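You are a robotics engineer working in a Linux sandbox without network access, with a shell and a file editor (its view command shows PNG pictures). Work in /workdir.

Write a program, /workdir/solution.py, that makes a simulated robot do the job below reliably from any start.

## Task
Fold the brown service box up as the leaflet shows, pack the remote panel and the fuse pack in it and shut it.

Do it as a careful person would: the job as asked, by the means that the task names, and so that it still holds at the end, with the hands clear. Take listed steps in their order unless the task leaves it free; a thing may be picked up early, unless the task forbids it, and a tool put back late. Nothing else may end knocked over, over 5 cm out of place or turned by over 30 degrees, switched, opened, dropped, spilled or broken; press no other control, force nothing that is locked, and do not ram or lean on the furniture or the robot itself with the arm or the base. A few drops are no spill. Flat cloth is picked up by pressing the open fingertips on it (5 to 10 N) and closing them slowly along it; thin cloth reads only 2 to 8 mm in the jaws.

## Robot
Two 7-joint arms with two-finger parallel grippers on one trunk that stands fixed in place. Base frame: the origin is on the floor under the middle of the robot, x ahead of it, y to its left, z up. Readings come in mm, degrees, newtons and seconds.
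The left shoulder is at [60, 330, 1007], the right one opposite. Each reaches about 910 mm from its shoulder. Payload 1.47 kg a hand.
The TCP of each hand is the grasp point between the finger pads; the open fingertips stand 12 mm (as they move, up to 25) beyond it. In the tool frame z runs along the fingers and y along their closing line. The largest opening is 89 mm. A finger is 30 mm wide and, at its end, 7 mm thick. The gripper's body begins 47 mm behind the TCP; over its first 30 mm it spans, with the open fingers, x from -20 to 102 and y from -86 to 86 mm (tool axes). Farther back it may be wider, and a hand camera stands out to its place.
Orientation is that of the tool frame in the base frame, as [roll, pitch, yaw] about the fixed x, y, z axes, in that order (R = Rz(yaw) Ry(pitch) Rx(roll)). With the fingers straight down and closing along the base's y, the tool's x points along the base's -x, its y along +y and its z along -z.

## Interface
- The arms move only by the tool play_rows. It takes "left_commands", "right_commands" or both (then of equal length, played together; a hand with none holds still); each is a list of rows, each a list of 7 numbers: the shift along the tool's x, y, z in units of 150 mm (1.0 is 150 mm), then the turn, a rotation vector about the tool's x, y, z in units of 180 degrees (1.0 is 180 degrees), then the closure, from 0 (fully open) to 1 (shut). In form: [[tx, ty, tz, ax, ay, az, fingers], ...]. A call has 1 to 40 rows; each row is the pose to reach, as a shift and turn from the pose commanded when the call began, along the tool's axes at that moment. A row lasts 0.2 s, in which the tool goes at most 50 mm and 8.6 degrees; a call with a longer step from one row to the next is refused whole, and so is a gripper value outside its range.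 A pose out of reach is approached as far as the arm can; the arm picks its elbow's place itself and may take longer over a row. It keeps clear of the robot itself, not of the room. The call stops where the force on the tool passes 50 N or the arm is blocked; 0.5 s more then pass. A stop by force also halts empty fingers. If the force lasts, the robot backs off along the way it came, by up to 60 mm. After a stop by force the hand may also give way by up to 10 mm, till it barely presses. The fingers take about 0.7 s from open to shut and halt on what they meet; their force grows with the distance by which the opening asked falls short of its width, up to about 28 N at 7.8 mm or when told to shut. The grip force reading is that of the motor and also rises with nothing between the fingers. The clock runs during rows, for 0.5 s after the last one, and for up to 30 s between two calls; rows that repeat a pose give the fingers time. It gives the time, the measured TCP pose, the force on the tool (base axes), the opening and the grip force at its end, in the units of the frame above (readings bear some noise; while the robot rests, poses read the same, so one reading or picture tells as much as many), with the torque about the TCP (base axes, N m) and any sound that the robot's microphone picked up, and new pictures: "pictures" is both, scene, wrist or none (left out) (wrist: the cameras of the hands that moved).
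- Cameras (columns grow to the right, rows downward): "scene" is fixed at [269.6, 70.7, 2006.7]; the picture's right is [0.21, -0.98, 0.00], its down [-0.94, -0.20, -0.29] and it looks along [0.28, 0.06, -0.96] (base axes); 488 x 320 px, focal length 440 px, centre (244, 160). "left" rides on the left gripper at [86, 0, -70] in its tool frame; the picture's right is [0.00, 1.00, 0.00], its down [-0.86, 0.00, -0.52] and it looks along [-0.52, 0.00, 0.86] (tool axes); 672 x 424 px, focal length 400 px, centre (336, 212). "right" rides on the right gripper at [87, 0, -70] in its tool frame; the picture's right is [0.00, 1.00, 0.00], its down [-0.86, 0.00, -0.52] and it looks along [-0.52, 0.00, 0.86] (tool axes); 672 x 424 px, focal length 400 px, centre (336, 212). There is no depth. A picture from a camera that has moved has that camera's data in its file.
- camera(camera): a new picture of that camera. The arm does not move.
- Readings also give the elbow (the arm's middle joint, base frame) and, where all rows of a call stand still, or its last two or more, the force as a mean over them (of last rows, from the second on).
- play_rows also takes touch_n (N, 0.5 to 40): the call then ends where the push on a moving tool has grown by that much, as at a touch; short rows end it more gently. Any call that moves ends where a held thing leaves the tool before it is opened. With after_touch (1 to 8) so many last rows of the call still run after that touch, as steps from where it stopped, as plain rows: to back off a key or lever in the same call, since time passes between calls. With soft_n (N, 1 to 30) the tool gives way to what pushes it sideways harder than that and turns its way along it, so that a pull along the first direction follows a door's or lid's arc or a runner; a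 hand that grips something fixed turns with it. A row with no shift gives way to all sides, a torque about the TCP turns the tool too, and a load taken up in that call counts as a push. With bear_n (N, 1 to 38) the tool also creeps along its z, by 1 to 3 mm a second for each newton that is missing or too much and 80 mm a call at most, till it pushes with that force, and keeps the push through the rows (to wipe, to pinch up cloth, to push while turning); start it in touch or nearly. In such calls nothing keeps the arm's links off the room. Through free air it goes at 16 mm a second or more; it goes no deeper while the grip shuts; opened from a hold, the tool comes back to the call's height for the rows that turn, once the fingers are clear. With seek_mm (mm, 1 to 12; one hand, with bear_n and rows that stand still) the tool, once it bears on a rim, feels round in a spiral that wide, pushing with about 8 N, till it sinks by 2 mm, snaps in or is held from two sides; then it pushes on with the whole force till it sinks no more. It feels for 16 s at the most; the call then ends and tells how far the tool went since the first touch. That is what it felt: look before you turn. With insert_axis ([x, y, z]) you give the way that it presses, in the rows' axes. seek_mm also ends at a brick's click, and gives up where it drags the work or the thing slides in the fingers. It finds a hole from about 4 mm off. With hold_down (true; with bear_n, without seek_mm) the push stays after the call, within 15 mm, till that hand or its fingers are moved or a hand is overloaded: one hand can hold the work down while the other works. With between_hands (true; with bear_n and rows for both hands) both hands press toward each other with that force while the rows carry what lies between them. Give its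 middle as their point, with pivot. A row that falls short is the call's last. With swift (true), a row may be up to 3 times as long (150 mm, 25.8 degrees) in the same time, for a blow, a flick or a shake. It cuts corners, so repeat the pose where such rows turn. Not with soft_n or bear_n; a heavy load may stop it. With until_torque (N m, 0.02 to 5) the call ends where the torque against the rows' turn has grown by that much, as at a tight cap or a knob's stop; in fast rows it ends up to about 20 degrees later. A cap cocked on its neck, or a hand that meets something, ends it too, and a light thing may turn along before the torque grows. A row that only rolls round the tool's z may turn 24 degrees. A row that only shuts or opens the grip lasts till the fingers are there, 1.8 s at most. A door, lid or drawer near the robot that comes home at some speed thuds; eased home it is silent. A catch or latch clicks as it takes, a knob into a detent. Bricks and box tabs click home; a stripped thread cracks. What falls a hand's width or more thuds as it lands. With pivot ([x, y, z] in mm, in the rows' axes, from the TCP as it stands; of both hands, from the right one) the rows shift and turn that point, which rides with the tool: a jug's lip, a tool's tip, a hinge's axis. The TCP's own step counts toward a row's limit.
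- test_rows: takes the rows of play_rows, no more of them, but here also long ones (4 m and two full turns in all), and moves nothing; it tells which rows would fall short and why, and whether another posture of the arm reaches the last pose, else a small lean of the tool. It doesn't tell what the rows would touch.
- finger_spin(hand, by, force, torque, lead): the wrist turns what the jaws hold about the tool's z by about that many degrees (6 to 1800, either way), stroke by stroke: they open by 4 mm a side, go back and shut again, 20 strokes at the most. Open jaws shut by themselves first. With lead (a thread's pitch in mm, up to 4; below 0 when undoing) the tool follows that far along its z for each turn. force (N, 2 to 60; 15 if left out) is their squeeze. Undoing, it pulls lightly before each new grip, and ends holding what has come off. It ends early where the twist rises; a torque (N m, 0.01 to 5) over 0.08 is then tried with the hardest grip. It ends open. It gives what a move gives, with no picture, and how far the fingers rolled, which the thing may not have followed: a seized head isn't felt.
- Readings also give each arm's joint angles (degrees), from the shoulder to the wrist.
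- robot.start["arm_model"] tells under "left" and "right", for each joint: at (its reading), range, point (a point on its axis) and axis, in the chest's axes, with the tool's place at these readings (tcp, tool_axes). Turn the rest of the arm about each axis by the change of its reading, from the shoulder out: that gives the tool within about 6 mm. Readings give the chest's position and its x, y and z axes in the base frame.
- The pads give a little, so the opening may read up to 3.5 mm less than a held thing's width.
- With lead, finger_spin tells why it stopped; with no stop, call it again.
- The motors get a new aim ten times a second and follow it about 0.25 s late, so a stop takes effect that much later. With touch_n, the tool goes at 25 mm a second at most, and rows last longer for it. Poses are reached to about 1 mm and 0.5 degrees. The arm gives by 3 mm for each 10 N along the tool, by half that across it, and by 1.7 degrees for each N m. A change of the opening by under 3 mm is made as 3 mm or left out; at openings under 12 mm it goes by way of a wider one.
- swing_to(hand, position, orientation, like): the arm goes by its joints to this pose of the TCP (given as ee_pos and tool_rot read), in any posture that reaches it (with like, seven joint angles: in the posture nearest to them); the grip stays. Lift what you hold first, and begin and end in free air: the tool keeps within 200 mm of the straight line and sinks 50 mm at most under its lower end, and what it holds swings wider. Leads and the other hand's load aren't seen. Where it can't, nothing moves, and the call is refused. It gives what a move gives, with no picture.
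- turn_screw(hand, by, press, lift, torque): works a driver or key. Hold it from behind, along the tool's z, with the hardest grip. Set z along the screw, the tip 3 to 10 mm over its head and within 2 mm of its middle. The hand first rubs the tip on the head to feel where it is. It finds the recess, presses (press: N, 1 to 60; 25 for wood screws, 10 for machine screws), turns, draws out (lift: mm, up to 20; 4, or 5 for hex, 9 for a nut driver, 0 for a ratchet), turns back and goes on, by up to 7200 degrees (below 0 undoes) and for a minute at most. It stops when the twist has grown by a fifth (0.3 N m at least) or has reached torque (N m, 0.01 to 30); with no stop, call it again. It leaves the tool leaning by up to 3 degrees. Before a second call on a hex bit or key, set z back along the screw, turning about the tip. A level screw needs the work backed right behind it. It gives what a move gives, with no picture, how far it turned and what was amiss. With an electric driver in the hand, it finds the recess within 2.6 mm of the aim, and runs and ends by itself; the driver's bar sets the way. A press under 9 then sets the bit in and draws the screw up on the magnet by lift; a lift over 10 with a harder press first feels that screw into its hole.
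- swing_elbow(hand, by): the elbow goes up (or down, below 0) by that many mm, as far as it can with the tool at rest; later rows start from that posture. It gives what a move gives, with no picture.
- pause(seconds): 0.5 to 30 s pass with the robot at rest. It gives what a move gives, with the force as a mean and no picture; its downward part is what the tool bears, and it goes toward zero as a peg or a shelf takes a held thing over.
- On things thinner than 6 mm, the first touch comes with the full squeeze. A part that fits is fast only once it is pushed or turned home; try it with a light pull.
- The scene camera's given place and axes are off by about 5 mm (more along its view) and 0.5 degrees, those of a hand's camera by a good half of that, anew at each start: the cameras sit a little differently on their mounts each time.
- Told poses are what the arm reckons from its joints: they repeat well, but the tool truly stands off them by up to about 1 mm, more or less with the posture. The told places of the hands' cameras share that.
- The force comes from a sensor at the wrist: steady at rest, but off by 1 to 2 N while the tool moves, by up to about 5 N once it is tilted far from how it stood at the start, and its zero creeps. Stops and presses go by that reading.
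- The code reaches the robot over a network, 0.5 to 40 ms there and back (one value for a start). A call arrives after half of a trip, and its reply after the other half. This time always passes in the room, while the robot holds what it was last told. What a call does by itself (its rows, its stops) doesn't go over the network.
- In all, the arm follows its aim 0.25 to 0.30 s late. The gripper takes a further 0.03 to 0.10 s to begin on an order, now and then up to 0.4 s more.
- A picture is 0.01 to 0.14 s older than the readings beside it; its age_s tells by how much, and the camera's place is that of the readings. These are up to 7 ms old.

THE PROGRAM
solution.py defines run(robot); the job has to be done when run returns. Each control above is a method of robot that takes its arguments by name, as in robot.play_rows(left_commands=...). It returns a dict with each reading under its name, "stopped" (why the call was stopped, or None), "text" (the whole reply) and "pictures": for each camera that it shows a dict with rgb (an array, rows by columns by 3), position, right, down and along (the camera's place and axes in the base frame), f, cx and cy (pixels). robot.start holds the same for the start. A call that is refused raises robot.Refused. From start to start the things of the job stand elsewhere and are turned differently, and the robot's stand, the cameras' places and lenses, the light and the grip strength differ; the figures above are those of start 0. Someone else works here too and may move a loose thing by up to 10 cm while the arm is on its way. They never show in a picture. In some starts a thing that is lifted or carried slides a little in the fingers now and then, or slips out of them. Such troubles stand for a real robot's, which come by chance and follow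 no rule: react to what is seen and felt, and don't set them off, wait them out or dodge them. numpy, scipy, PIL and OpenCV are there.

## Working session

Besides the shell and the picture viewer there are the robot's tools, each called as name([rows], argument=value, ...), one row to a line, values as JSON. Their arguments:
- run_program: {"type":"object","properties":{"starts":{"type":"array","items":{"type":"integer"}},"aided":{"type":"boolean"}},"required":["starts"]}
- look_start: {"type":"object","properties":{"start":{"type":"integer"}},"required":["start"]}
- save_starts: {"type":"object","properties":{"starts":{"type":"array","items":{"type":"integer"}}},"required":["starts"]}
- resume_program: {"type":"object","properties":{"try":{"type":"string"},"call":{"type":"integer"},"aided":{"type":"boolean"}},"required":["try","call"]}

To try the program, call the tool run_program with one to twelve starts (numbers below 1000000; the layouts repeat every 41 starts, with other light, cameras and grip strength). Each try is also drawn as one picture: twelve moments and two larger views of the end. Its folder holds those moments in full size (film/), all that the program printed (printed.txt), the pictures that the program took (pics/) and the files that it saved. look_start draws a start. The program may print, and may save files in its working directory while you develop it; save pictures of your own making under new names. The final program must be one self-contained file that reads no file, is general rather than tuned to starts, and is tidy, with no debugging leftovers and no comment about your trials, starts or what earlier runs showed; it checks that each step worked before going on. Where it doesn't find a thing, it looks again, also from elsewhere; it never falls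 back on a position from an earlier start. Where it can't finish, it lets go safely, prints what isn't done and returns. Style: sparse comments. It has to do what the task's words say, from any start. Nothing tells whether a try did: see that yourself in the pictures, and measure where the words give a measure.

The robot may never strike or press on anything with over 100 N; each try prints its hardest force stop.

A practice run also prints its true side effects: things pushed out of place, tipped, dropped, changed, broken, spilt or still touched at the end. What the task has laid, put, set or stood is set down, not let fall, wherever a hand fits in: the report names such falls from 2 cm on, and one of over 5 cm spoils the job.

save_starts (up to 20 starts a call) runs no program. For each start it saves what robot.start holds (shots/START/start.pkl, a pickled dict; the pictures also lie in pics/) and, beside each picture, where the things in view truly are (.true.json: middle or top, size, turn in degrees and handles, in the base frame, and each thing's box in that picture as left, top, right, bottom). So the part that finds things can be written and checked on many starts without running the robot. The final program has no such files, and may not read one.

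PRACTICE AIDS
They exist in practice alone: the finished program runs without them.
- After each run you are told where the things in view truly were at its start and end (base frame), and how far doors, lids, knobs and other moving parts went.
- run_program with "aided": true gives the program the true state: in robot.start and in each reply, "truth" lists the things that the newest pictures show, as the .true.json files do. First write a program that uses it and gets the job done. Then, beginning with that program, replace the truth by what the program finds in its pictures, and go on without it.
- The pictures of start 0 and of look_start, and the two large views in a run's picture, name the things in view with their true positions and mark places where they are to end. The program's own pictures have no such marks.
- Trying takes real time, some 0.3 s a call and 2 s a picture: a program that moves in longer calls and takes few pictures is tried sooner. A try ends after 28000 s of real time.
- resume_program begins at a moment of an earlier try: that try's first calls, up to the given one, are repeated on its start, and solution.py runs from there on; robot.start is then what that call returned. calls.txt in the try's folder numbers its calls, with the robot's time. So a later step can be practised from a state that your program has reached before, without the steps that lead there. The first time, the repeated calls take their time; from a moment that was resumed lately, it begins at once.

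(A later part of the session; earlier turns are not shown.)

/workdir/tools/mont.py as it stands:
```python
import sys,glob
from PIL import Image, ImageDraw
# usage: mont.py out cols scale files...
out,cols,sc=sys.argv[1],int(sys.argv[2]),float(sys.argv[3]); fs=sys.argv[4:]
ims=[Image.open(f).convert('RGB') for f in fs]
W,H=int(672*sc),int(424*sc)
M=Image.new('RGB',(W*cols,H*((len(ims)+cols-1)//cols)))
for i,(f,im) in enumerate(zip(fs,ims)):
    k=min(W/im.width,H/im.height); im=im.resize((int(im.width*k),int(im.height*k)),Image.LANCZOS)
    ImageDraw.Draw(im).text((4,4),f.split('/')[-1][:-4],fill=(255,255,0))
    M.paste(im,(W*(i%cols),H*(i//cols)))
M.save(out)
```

View /tmp/v0.png

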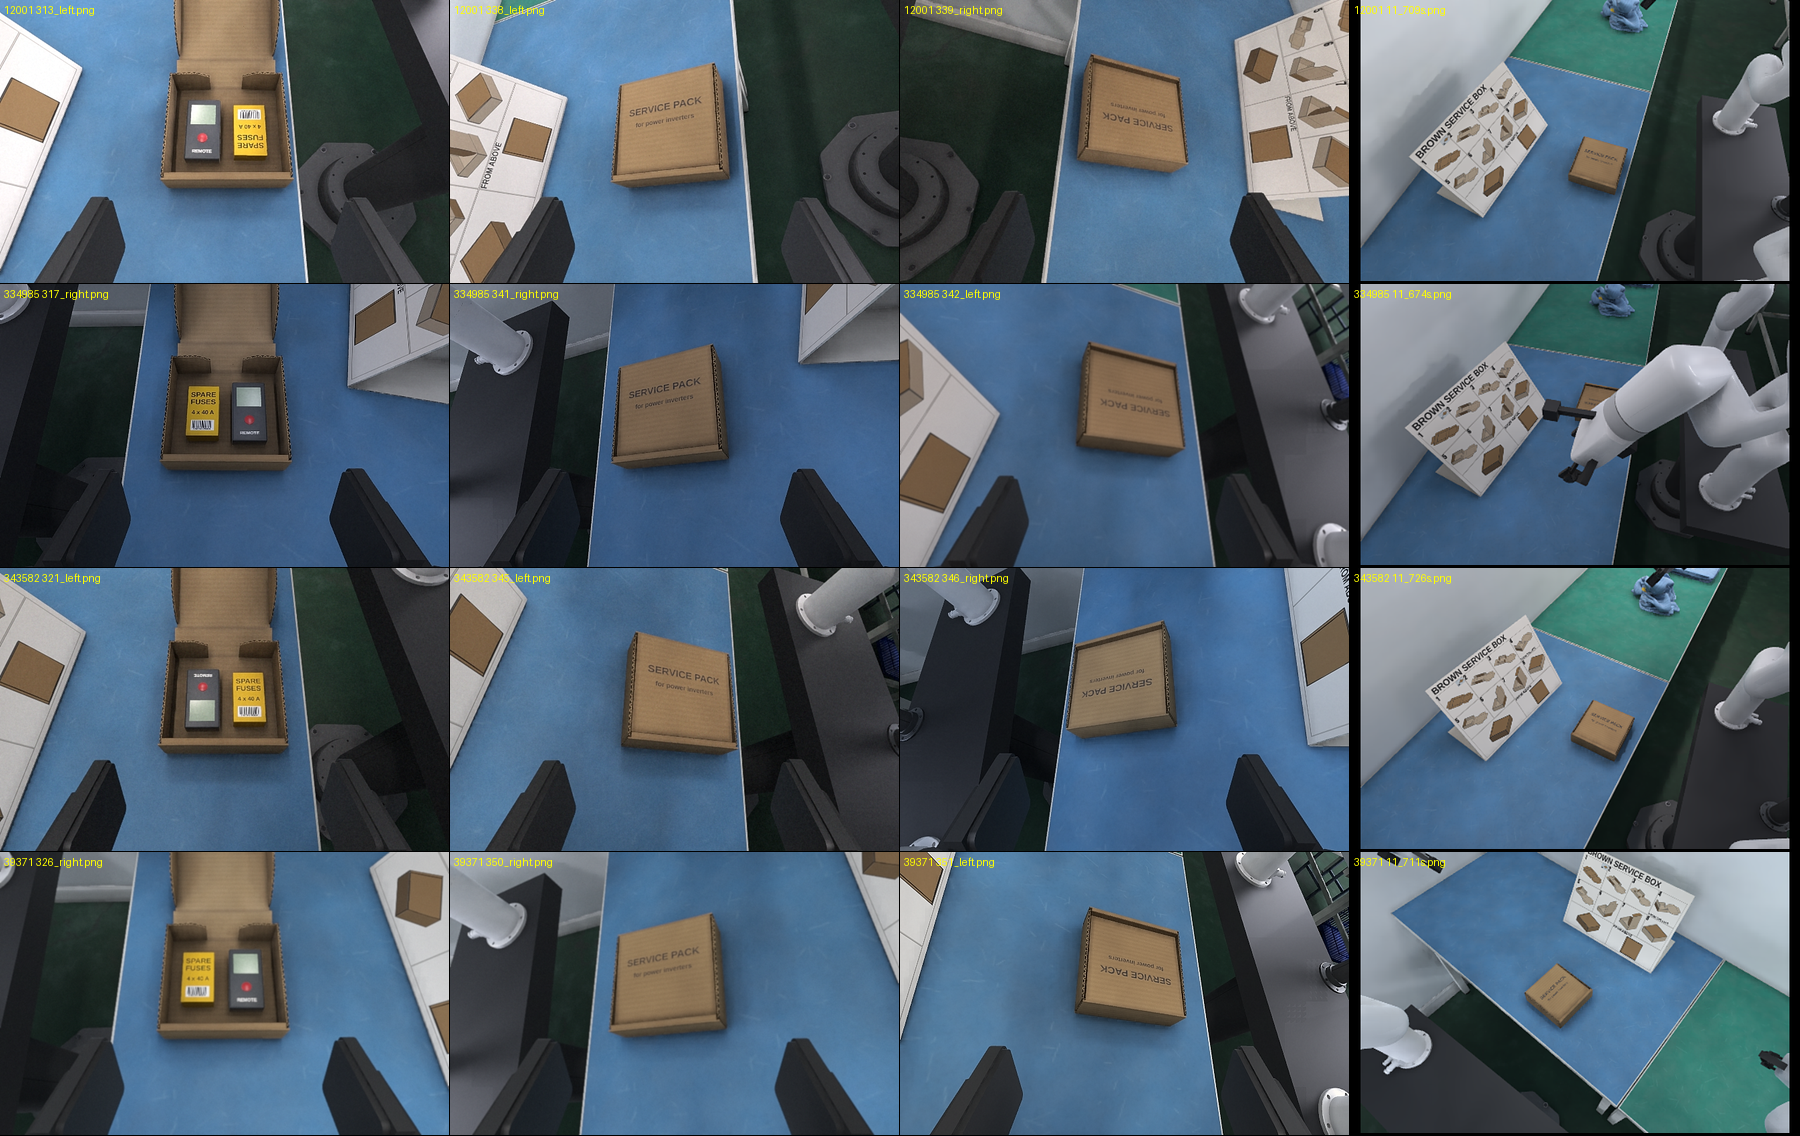

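View /tmp/v1.png

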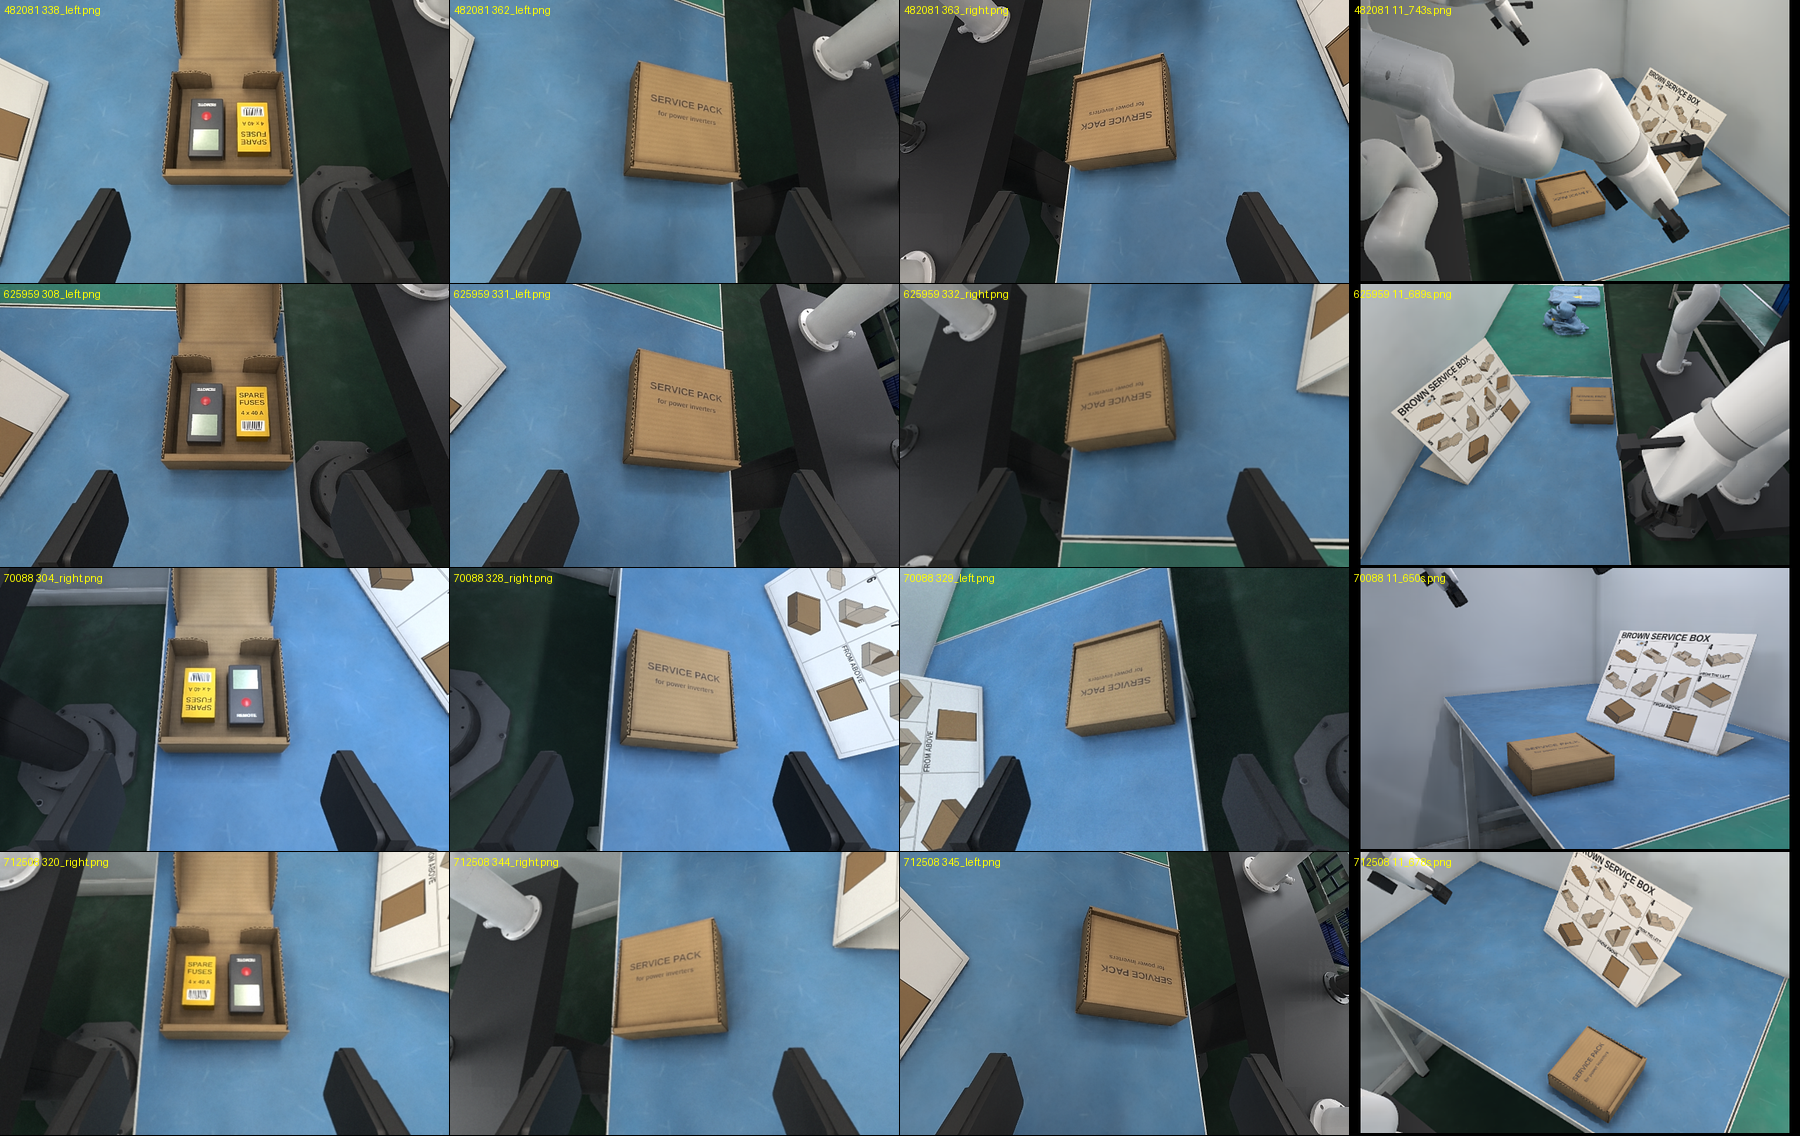

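View /tmp/v2.png

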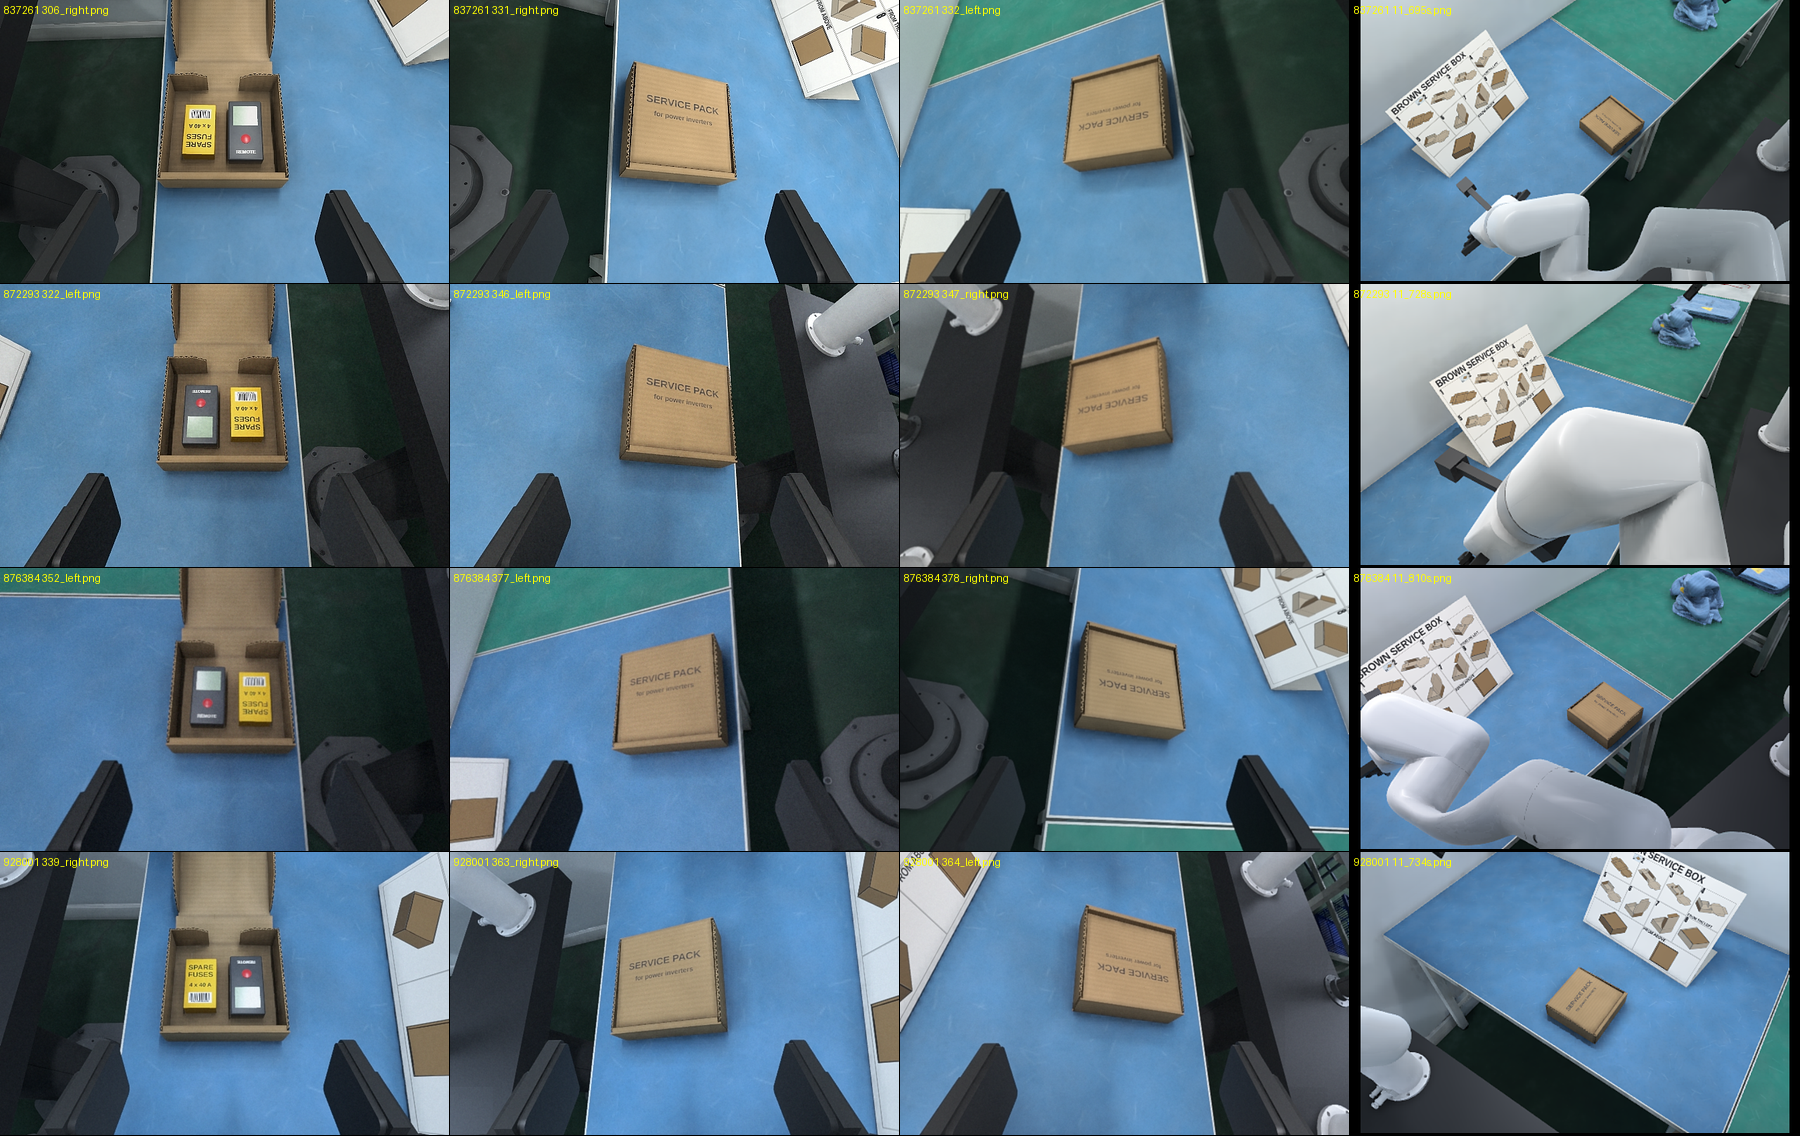

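```bash
cd /workdir && head -30 runs/071_start928001/calls.txt; for d in runs/071_*; do echo $d; grep -i -c -E "left the|slip|lost|thud|leaves" $d/calls.txt; done; grep -n "^def \|^    def \|^class " solution.py | tail -70
```

```text
1 1.0 s play_rows
2 4.7 s swing_to
3 8.7 s swing_to
4 9.6 s play_rows
5 9.7 s camera
6 9.8 s camera
7 12.2 s play_rows
8 13.1 s play_rows
9 13.2 s camera
10 15.5 s play_rows
11 15.6 s camera
12 19.2 s play_rows
13 19.2 s camera
14 20.6 s play_rows
15 22.3 s play_rows
16 24.6 s play_rows
17 28.4 s play_rows
18 31.2 s play_rows
19 33.6 s play_rows
20 35.8 s play_rows
21 35.8 s camera
22 38.2 s play_rows
23 38.2 s camera
24 41.6 s play_rows
25 41.6 s camera
26 43.1 s play_rows
27 44.8 s play_rows
28 47.1 s play_rows
29 50.9 s play_rows
30 53.6 s play_rows
runs/071_start12001
0
runs/071_start334985
0
runs/071_start343582
0
runs/071_start39371
0
runs/071_start482081
0
runs/071_start625959
0
runs/071_start70088
0
runs/071_start712508
0
runs/071_start837261
0
runs/071_start872293
0
runs/071_start876384
0
runs/071_start928001
0
757:    def views(self, poses):
764:    def overhead(self, x, y, height=520.0, spin=0.0):
767:    def rest(self, *hands):
770:    def survey(self):
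787:    def locate(self, views, creases=()):
798:    def look_down(self):
807:    def look(self, *unsure):
830:    def calibrate(self, hand):
846:class Shifter:
852:    def __init__(self, bench):
857:    def errors(self, frame):
862:    def options(self, frame):
894:    def hand(shove):
898:    def pose(self, shove, frame, back=0):
910:    def is_safe(self, shove, room):
921:    def plan(self, room):
940:    def shove(self, shove):
962:    def to_edge(self):
979:class Folder:
984:    def __init__(self, bench):
988:    def slant(self, hand, lean, tilt=0, camera=1):
994:    def finger(self, hand, point, push=DOWN, lean=40, **slant):
1003:    def pad(self, hand, x, y, z):
1009:    def astride(self, y, z, lean, gap=0):
1014:    def hold_at(self, hand, pose, newtons):
1018:    def hold(self, hand, x, y, newtons=16, **slant):
1021:    def let_go(self, *hands):
1024:    def on_side(self, hand, frame, s=0, y=5, **slant):
1031:    def take(self, hand, grip):
1036:    def release(self, hand, grip):
1040:    def drag(self, goal):
1048:    def prop(self, x, y):
1061:    def square_up(self):
1073:    def fold(self, zone, action, wanted):
1093:    def turn_in(self, hand, name, y, angle):
1106:    def far_side(self):
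1120:    def near_side(self):
1129:    def ears(self, end):
1143:    def raise_front(self):
1153:    def on_ears(self, x, y, z, tilt=0):
1156:    def stand_sides(self):
1165:    def roll_front(self):
1196:    def lock_tabs(self):
1218:    def raise_back(self):
1233:    def lay_open(self):
1243:    def on_lid(self, angle):
1246:    def lay_lid(self, hover, way):
1258:    def free_lid(self):
1262:    def wing(self, name):
1272:    def flap(self):
1282:    def spread_sides(self):
1290:    def pry_back_wall(self):
1308:    def shut(self):
1355:class Packer:
1361:    def __init__(self, bench):
1364:    def scan(self, *items):
1376:    def grasp(self, item):
1389:    def holds(self, item):
1392:    def pick(self, item):
1413:    def lower(self, pose):
1418:    def carry(self, item, grip, point, spin):
1436:    def limit(self):
1441:    def put_aside(self, item, views):
1452:    def make_room(self):
1464:    def is_packed(self, item, place):
1471:    def pack(self):
1494:def plan_steps(bench):
1497:    def fold(zone, wanted, action, *arguments):
1500:    def pair(name, span):
1526:def run(robot):
```

```bash
cd /workdir && grep -n -i -E "truth|open\(|pickle|imwrite|\.save\(|import " solution.py; grep -n "#" solution.py | head -60; for d in runs/071_*; do echo $d $(ls $d/pics/*.png | sed 's/.*\///; s/_left.png/L/; s/_right.png/R/; s/_scene.png/S/' | tr '\n' ' '); done
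```

```text
2:import re
3:from collections import namedtuple
4:from contextlib import suppress
5:from functools import partial
6:from heapq import heappop, heappush
7:from itertools import count, product
9:import cv2
10:import numpy as np
11:from scipy.spatial.transform import Rotation
1231:        self.lay_open()
1233:    def lay_open(self):
713:# Where the middle of the base may lie: between two depths behind the table's edge, and if possible beyond an x.
949:        # An early touch may be on the card. If a new look shows the box where it was, it is taken for the table.
1190:        # Sides pulled past upright would get under the wall top and jam it.
1350:        # Only friction holds the lid, so it must not be let spring.
runs/071_start12001 000L 000R 000S 006L 007R 010R 013R 015R 018R 028R 031R 033R 036R 047R 050R 056L 058L 062L 068L 079L 086L 094L 102L 107R 109R 113R 127L 128R 139L 140R 153L 154R 167L 168R 180L 181R 200L 201R 219L 220R 231L 232R 239L 240R 252L 253R 264L 265R 267L 268R 271R 273R 275R 282L 291L 292R 295R 297R 299R 306L 313L 314R 338L 339R
runs/071_start334985 000L 000R 000S 006L 007R 010R 013R 015R 023R 025R 036R 038R 042R 052R 055R 058L 061L 065L 069L 078L 086L 094L 099R 101R 105R 120R 121L 128R 129L 139R 140L 153R 154L 167R 168L 180R 181L 202R 203L 222R 223L 234R 235L 242R 243L 255R 256L 267R 268L 270R 271L 275R 277R 279R 286L 293R 294L 299R 301R 303R 309L 317R 318L 341R 342L
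runs/071_start343582 000L 000R 000S 006L 007R 010R 013R 017R 028R 031R 033R 044R 048R 052L 054L 057L 061L 069L 077L 085L 093L 104L 109R 111R 114R 129L 130R 137L 138R 148L 149R 162L 163R 177L 178R 189L 190R 209L 210R 228L 229R 240L 241R 247L 248R 260L 261R 272L 273R 275L 276R 280R 283R 285R 291L 299L 300R 303R 305R 307R 314L 321L 322R 345L 346R
runs/071_start39371 000L 000R 000S 006L 007R 010R 013R 015R 026R 028R 031R 041R 044R 047L 050L 054L 058L 067L 076L 084L 092L 099L 104R 107R 110R 125R 126L 133R 134L 144R 145L 158R 159L 172R 173L 184R 185L 192R 193L 211R 212L 232R 233L 244R 245L 251R 252L 264R 265L 276R 277L 279R 280L 284R 286R 288R 295L 302R 303L 308R 310R 312R 318L 326R 327L 350R 351L
runs/071_start482081 000L 000R 000S 006L 007R 010R 013R 015R 026R 029R 031R 042R 045R 048L 051L 055L 060L 069L 077L 088L 096L 101R 103R 107R 120L 121R 128L 129R 140L 141R 154L 155R 169L 170R 181L 182R 203L 204R 223L 224R 235L 236R 242L 243R 255L 256R 267L 268R 270L 271R 274R 277R 279R 285L 292L 293R 297R 299R 301R 308L 315L 316R 320R 322R 324R 330L 338L 339R 362L 363R
runs/071_start625959 000L 000R 000S 006L 007R 010R 013R 015R 026R 029R 031R 042R 045R 048L 051L 055L 059L 068L 079L 089L 093R 095R 099R 112L 113R 120L 121R 132L 133R 146L 147R 161L 162R 174L 175R 195L 196R 214L 215R 226L 227R 233L 234R 246L 247R 258L 259R 261L 262R 265R 268R 270R 276L 285L 286R 289R 291R 293R 300L 308L 309R 331L 332R
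runs/071_start70088 000L 000R 000S 006L 007R 011R 013R 016R 026R 029R 031R 042R 045R 050L 052L 056L 061L 069L 077L 085L 090R 092R 096R 109R 110L 121R 122L 136R 137L 150R 151L 163R 164L 183R 184L 202R 203L 214R 215L 222R 223L 235R 236L 247R 248L 250R 251L 254R 257R 259R 265L 273R 274L 277R 279R 281R 287R 289R 295L 304R 305L 328R 329L
runs/071_start712508 000L 000R 000S 006L 007R 010R 013R 015R 026R 030R 034R 043R 045R 048R 058R 061R 065L 067L 071L 075L 084L 092L 100L 105R 107R 111R 125R 126L 133R 134L 145R 146L 159R 160L 173R 174L 186R 187L 206R 207L 225R 226L 238R 239L 245R 246L 258R 259L 270R 271L 273R 274L 279R 281R 283R 289L 297R 298L 302R 304R 306R 313L 320R 321L 344R 345L
runs/071_start837261 000L 000R 000S 006L 007R 011R 013R 016R 026R 029R 031R 042R 045R 048L 051L 055L 059L 068L 079L 087L 095L 100R 102R 106R 119R 120L 131R 132L 145R 146L 159R 160L 172R 173L 192R 193L 212R 213L 224R 225L 232R 233L 245R 246L 257R 258L 260R 261L 264R 266R 268R 275L 284R 285L 288R 290R 292R 298L 306R 307L 331R 332L
runs/071_start872293 000L 000R 000S 006L 007R 010R 013R 015R 026R 028R 031R 042R 046R 051L 054L 058L 063L 072L 083L 093L 103L 108R 110R 114R 128L 129R 136L 137R 147L 148R 161L 162R 176L 177R 189L 190R 209L 210R 229L 230R 241L 242R 248L 249R 261L 262R 273L 274R 276L 277R 280R 282R 284R 291L 299L 300R 304R 306R 308R 315L 322L 323R 346L 347R
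runs/071_start876384 000L 000R 000S 006L 007R 011R 013R 016R 027R 029R 032R 039R 042R 045R 048R 059R 061R 065L 068L 072L 076L 086L 096L 104L 111L 120L 130L 138L 147L 151R 153R 155R 168L 169R 179L 180R 192L 193R 207L 208R 219L 220R 239L 240R 259L 260R 271L 272R 278L 279R 291L 292R 303L 304R 306L 307R 310R 312R 314R 321L 329L 330R 334R 336R 338R 344L 352L 353R 377L 378R
runs/071_start928001 000L 000R 000S 006L 007R 010R 013R 015R 026R 028R 031R 041R 044R 047L 050L 054L 058L 066L 075L 083L 090L 095R 097R 101R 114R 115L 122R 123L 134R 135L 148R 149L 163R 164L 176R 177L 189R 190L 209R 210L 229R 230L 241R 242L 248R 249L 261R 262L 273R 274L 276R 277L 281R 283R 286R 292L 298R 299L 303R 305R 307R 316R 317L 320R 322R 324R 330L 339R 340L 363R 364L
```

```bash
cd /workdir && sed -n 1355,1493p solution.py; P() { r=$1; shift; for n in "$@"; do ls runs/071_start$r/pics/${n}_*.png; done; }; python3 tools/mont.py /tmp/m.png 6 0.45 $(P 334985 010 013 015 023 025 036) $(P 482081 301 308 315 316 322 324) $(P 70088 277 279 281 287 289 295) $(P 712508 030 034 043 045 048 058) $(P 876384 029 032 039 042 045 048) $(P 928001 305 307 316 317 322 324)
```

```text
class Packer:
    """Carries the items with the right hand, low over the table."""

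    SLOTS = dict(zip(ITEMS, (33, -35)))
    LEAN = 15

    def __init__(self, bench):
        self.bench, self.arms = bench, bench.arms

    def scan(self, *items):
        """Looks over the table to the right of the box until it has seen the items."""
        bench, views = self.bench, []
        for depth, along in ((200, -230), (200, -480), (300, -60), (80, -60), (330, -350), (150, 80)):
            x, y, _ = bench.edge.point((depth, along, 0))
            views += bench.views({"right": bench.overhead(np.clip(x, 440, 740), y)})
            places = {item: find_item(views, item, bench.edge) for item in items}
            if all(places.values()) and len(views) > 1:
                bench.items.update(places)
                return views
        raise Failed("not found on the table: " + ", ".join(item.name for item in items if not places[item]))

    def grasp(self, item):
        """The least slanted grip across the item that the arm reaches."""
        frame = self.bench.items[item]
        outward = self.arms.outward("right", frame.origin)
        for skew, lean in product((0, 15, -15, 30, -30), (self.LEAN, 28, 40)):
            ahead = level(frame.yaw + skew)
            ahead *= np.sign(ahead @ outward)
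            gap = JAW if skew else item.size[1] + 22
            pose = Frame(frame.origin, 0).tip(UP * (5.5 + 12 * sin(lean)), DOWN + ahead * tan(lean), ahead, gap)
            if self.arms.reaches("right", pose):
                return pose
        raise Failed(f"the {item.name} is out of reach")

    def holds(self, item):
        return abs(self.arms.width("right") - item.size[1] - 2) < 6.5

    def pick(self, item):
        for _ in range(6):
            before, grip = self.bench.items[item], self.grasp(item)
            hover = Pose(grip.p - level(heading(grip.R[:, 0])) * 50 + UP * 120, grip.R, JAW)
            now = find_item(self.bench.views({"right": hover}), item, self.bench.edge)
            if not now:
                self.scan(item)
                continue
            self.bench.items[item] = now
            if np.linalg.norm(now.origin - before.origin) > 25:
                continue
            grip = self.grasp(item)
            self.arms.go("right", lifted(grip, 70), lifted(grip, 26))
            if not self.arms.go("right", grip, touch_n=5):
                shut = grip._replace(gap=item.size[1] - 8)
                self.arms.go("right", *[shut] * 4, lifted(shut, 12), speed=10, loaded=True)
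                if self.holds(item):
                    return shut
            self.arms.go("right", *[self.arms.shifted("right", 0, grip.gap)] * 3, lifted(grip, 90))
        raise Failed(f"the {item.name} could not be picked up")

    def lower(self, pose):
        """Tells whether the held item came all the way down."""
        self.arms.go("right", *[lifted(pose, z) for z in np.arange(5, -5, -1.5)], touch_n=4)
        return (self.arms.measured("right").p - pose.p)[2] < 17

    def carry(self, item, grip, point, spin):
        """Sets the held item down on a point with the camera at a heading, or puts it back if that is blocked."""
        R = turn(UP * np.radians(spin - heading(grip.R[:, 0])))
        down = Pose(point + R @ (grip.p - self.bench.items[item].origin), R @ grip.R, grip.gap)
        card = self.bench.box.rim()

        def clear(pose):
            near = np.linalg.norm((card - pose.p)[:, :2], axis=1) < 90
            return lifted(pose, (card[near, 2] - TABLE + 14).max(initial=32))

        there = [clear(between(grip, down, t)) for t in np.linspace(0, 1, 16)]
        for way, end in ((there, down), (there[::-1], grip)):
            self.arms.go("right", *way, speed=25, loaded=True)
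            if not self.holds(item) or self.lower(end):
                break
        ajar = self.arms.shifted("right", UP, max(self.arms.width("right"), item.size[1]) + 9)
        self.arms.go("right", *[ajar] * 4, lifted(ajar, 10), lifted(ajar, 30), lifted(ajar, 130))

    def limit(self):
        """How far to the right the hands go while they fold."""
        ends = self.bench.workplace(self.bench.box.frame).point([(0, -187, 0), (0, 324, 0)])
        return min(self.bench.edge.local(ends)[:, 1]) - 130

    def put_aside(self, item, views):
        bench, limit = self.bench, self.limit()
        room = clearance(views, bench.edge, bench.box, ignore=16)
        spots = [bench.edge.point((depth, along, 0)) for depth in range(90, 260, 20)
                 for along in np.arange(limit - 20, limit - 300, -20)]
        spots = [p for p in spots if room(p)[0] > 85 and np.linalg.norm(p - self.arms.chain["right"].shoulder) < 720]
        if not spots:
            raise Failed(f"there is no room to put the {item.name} aside")
        spot = min(spots, key=lambda p: np.linalg.norm(p - bench.items[item].origin))
        self.carry(item, self.pick(item), spot, heading(self.arms.outward("right", spot)))

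    def make_room(self):
        bench = self.bench
        bench.rest("left")
        for _ in range(8):
            views = self.scan(*ITEMS)
            along = {item: bench.edge.local(frame.origin)[1] for item, frame in bench.items.items()}
            item = min((item for item in ITEMS if along[item] > self.limit()), key=along.get, default=None)
            if not item:
                return bench.rest("right")
            self.put_aside(item, views)
        raise Failed("the items could not be put aside")

    def is_packed(self, item, place):
        """Whether the item lies in its half of the box, clear of where the wings and the flap go."""
        length, width, _ = item.size
        corners = place.point(block((-length / 2, length / 2), (-width / 2, width / 2), (0,)))
        x, y, _ = self.bench.box.frame.local(corners).T
        return np.abs(x).max() < 70 and np.abs(y).max() < 64 and (x * np.sign(self.SLOTS[item])).min() > 0

    def pack(self):
        bench = self.bench
        for _ in range(10):
            views = bench.look()
            places = {item: find_item(views, item, bench.edge) for item in ITEMS}
            item = next((i for i in ITEMS if not (places[i] and self.is_packed(i, places[i]))), None)
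            if not item:
                return
            Folder(bench).square_up()
            bench.rest("left")
            views = self.scan(item)
            if -self.grasp(item).R[2, 2] < cos(self.LEAN + 5):
                self.put_aside(item, views)
                continue
            grip = self.pick(item)
            if np.linalg.norm(grip.p - bench.box.frame.origin) > 250:
                bench.look_down()
                bench.rest("left")
            frame = bench.box.frame
            self.carry(item, grip, frame.point((self.SLOTS[item], 0, CARD)), frame.yaw + 90)
        raise Failed("the items do not both lie in the box")
```

View /tmp/m.png

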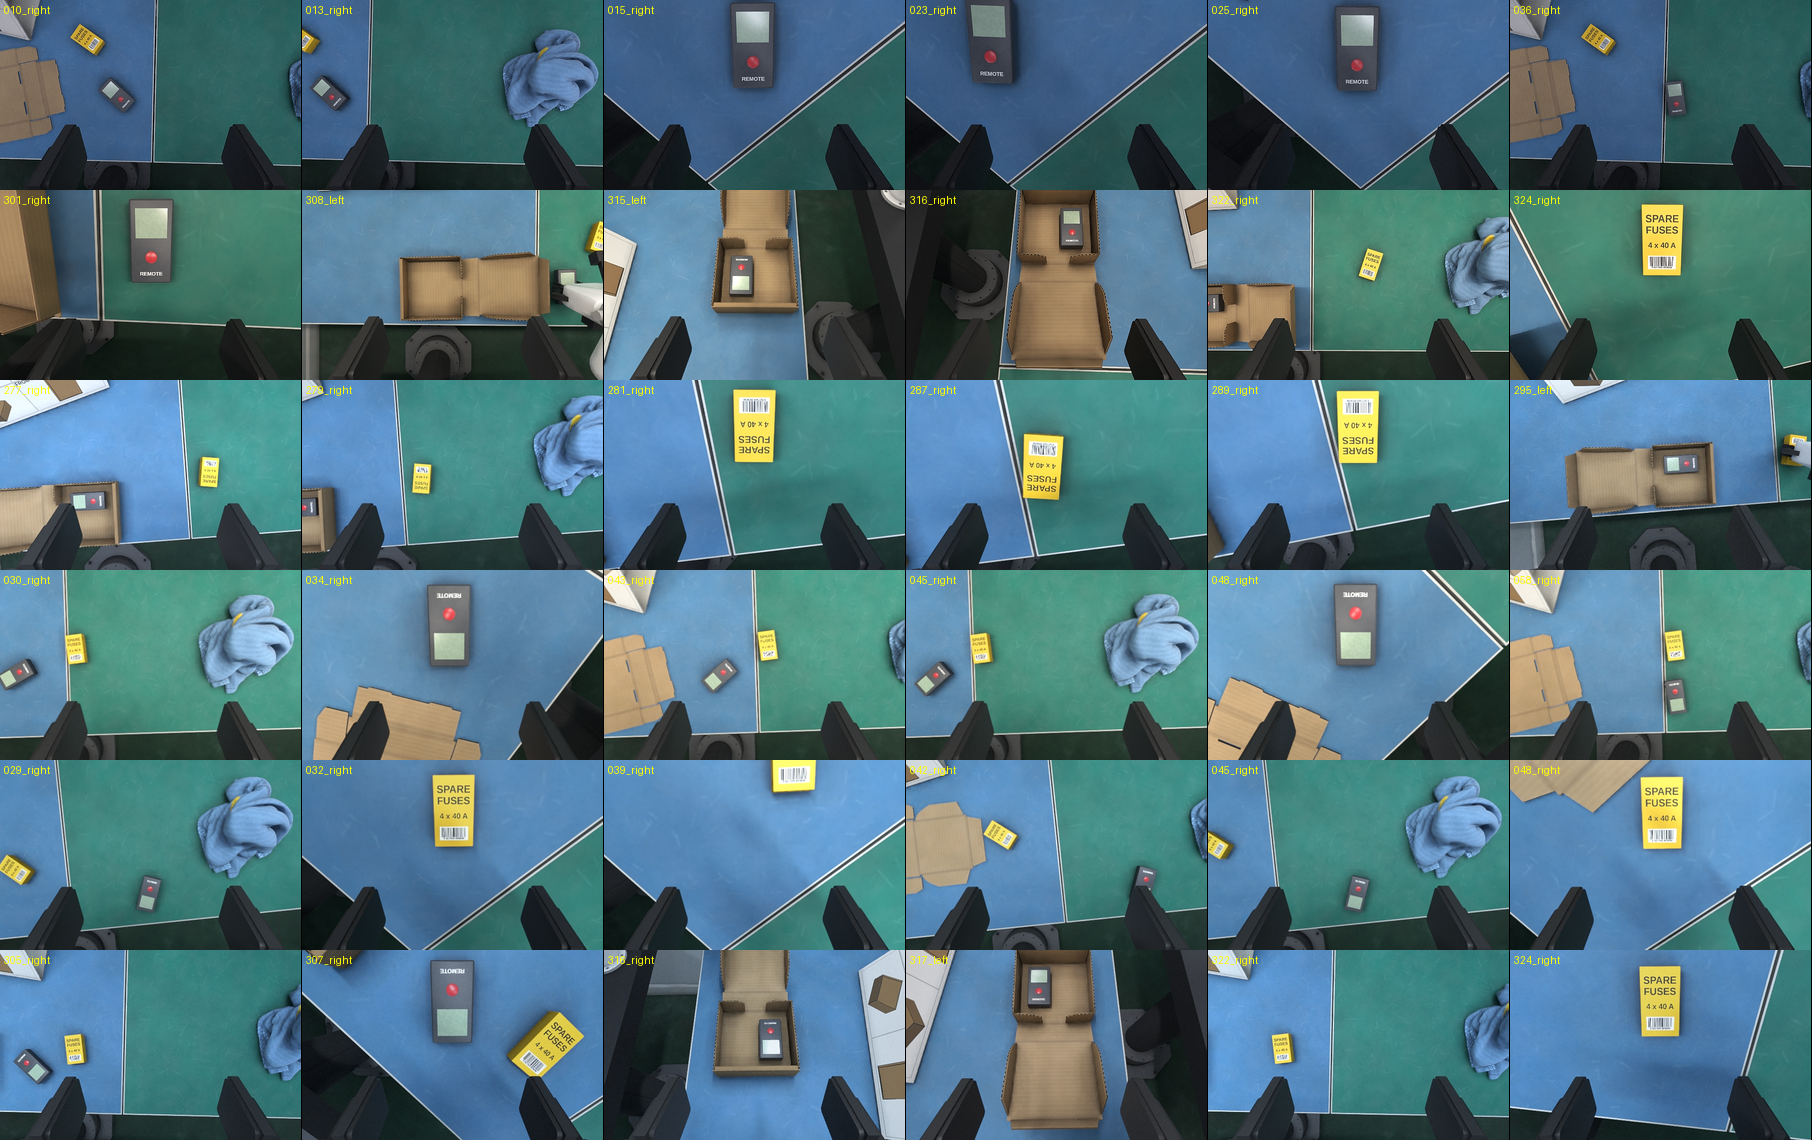

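```bash
cd /workdir && P() { r=$1; shift; for n in "$@"; do ls runs/071_start$r/pics/${n}_*.png; done; }; python3 tools/mont.py /tmp/m2.png 6 0.45 $(P 482081 274 277 279 285 292 297) $(P 928001 281 283 286 292 298 303) $(P 12001 010 015 018 028 033 036) $(P 39371 172 173 184 185 192 193)
```

```text
(no output)
```

View /tmp/m2.png

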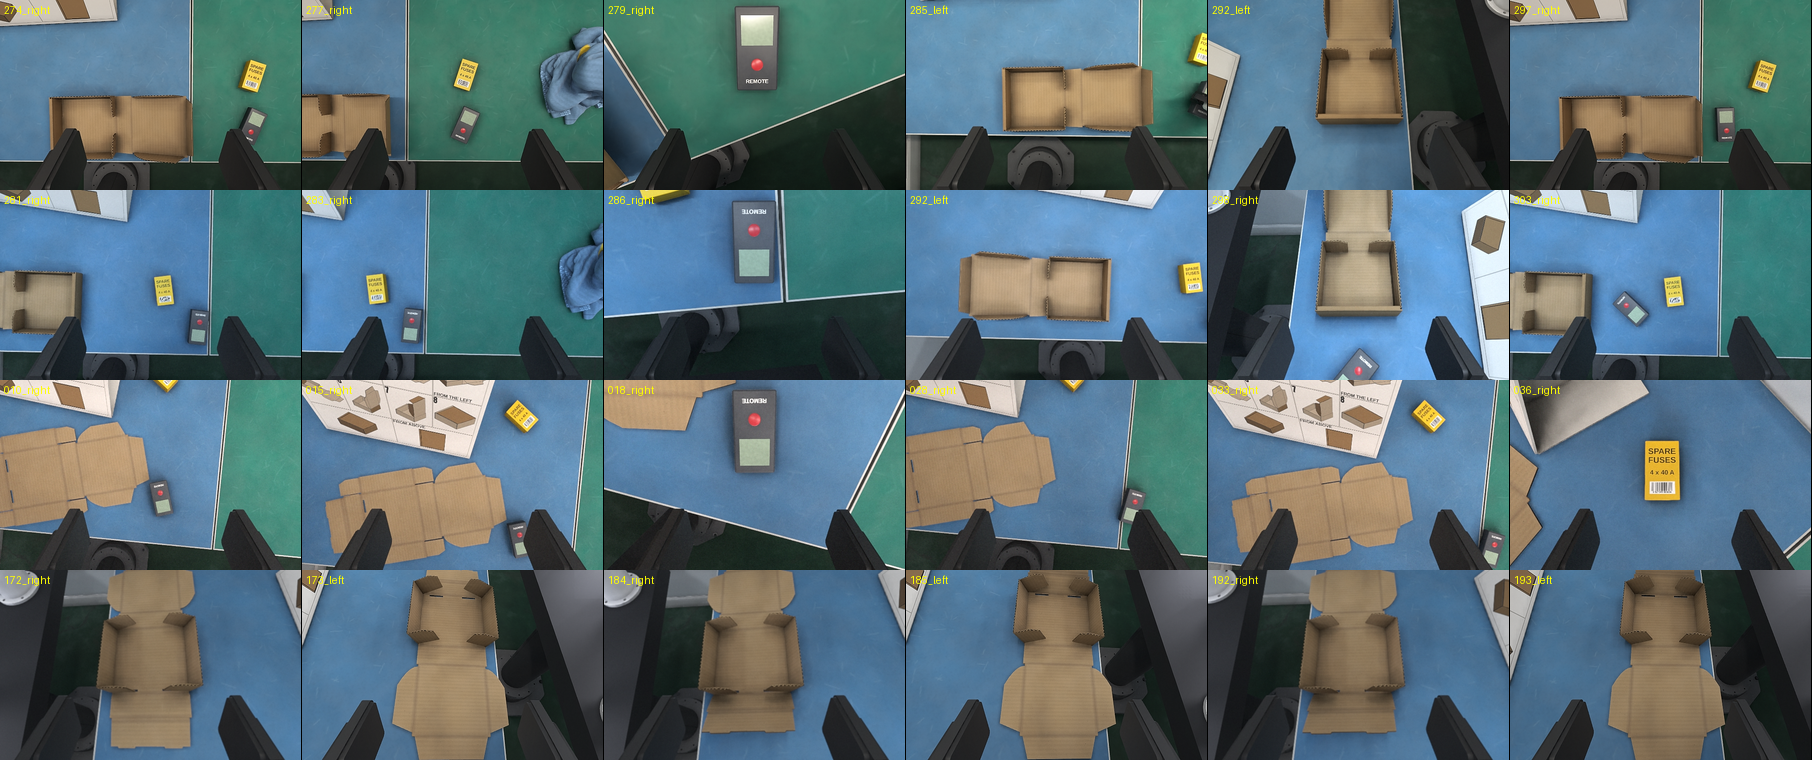

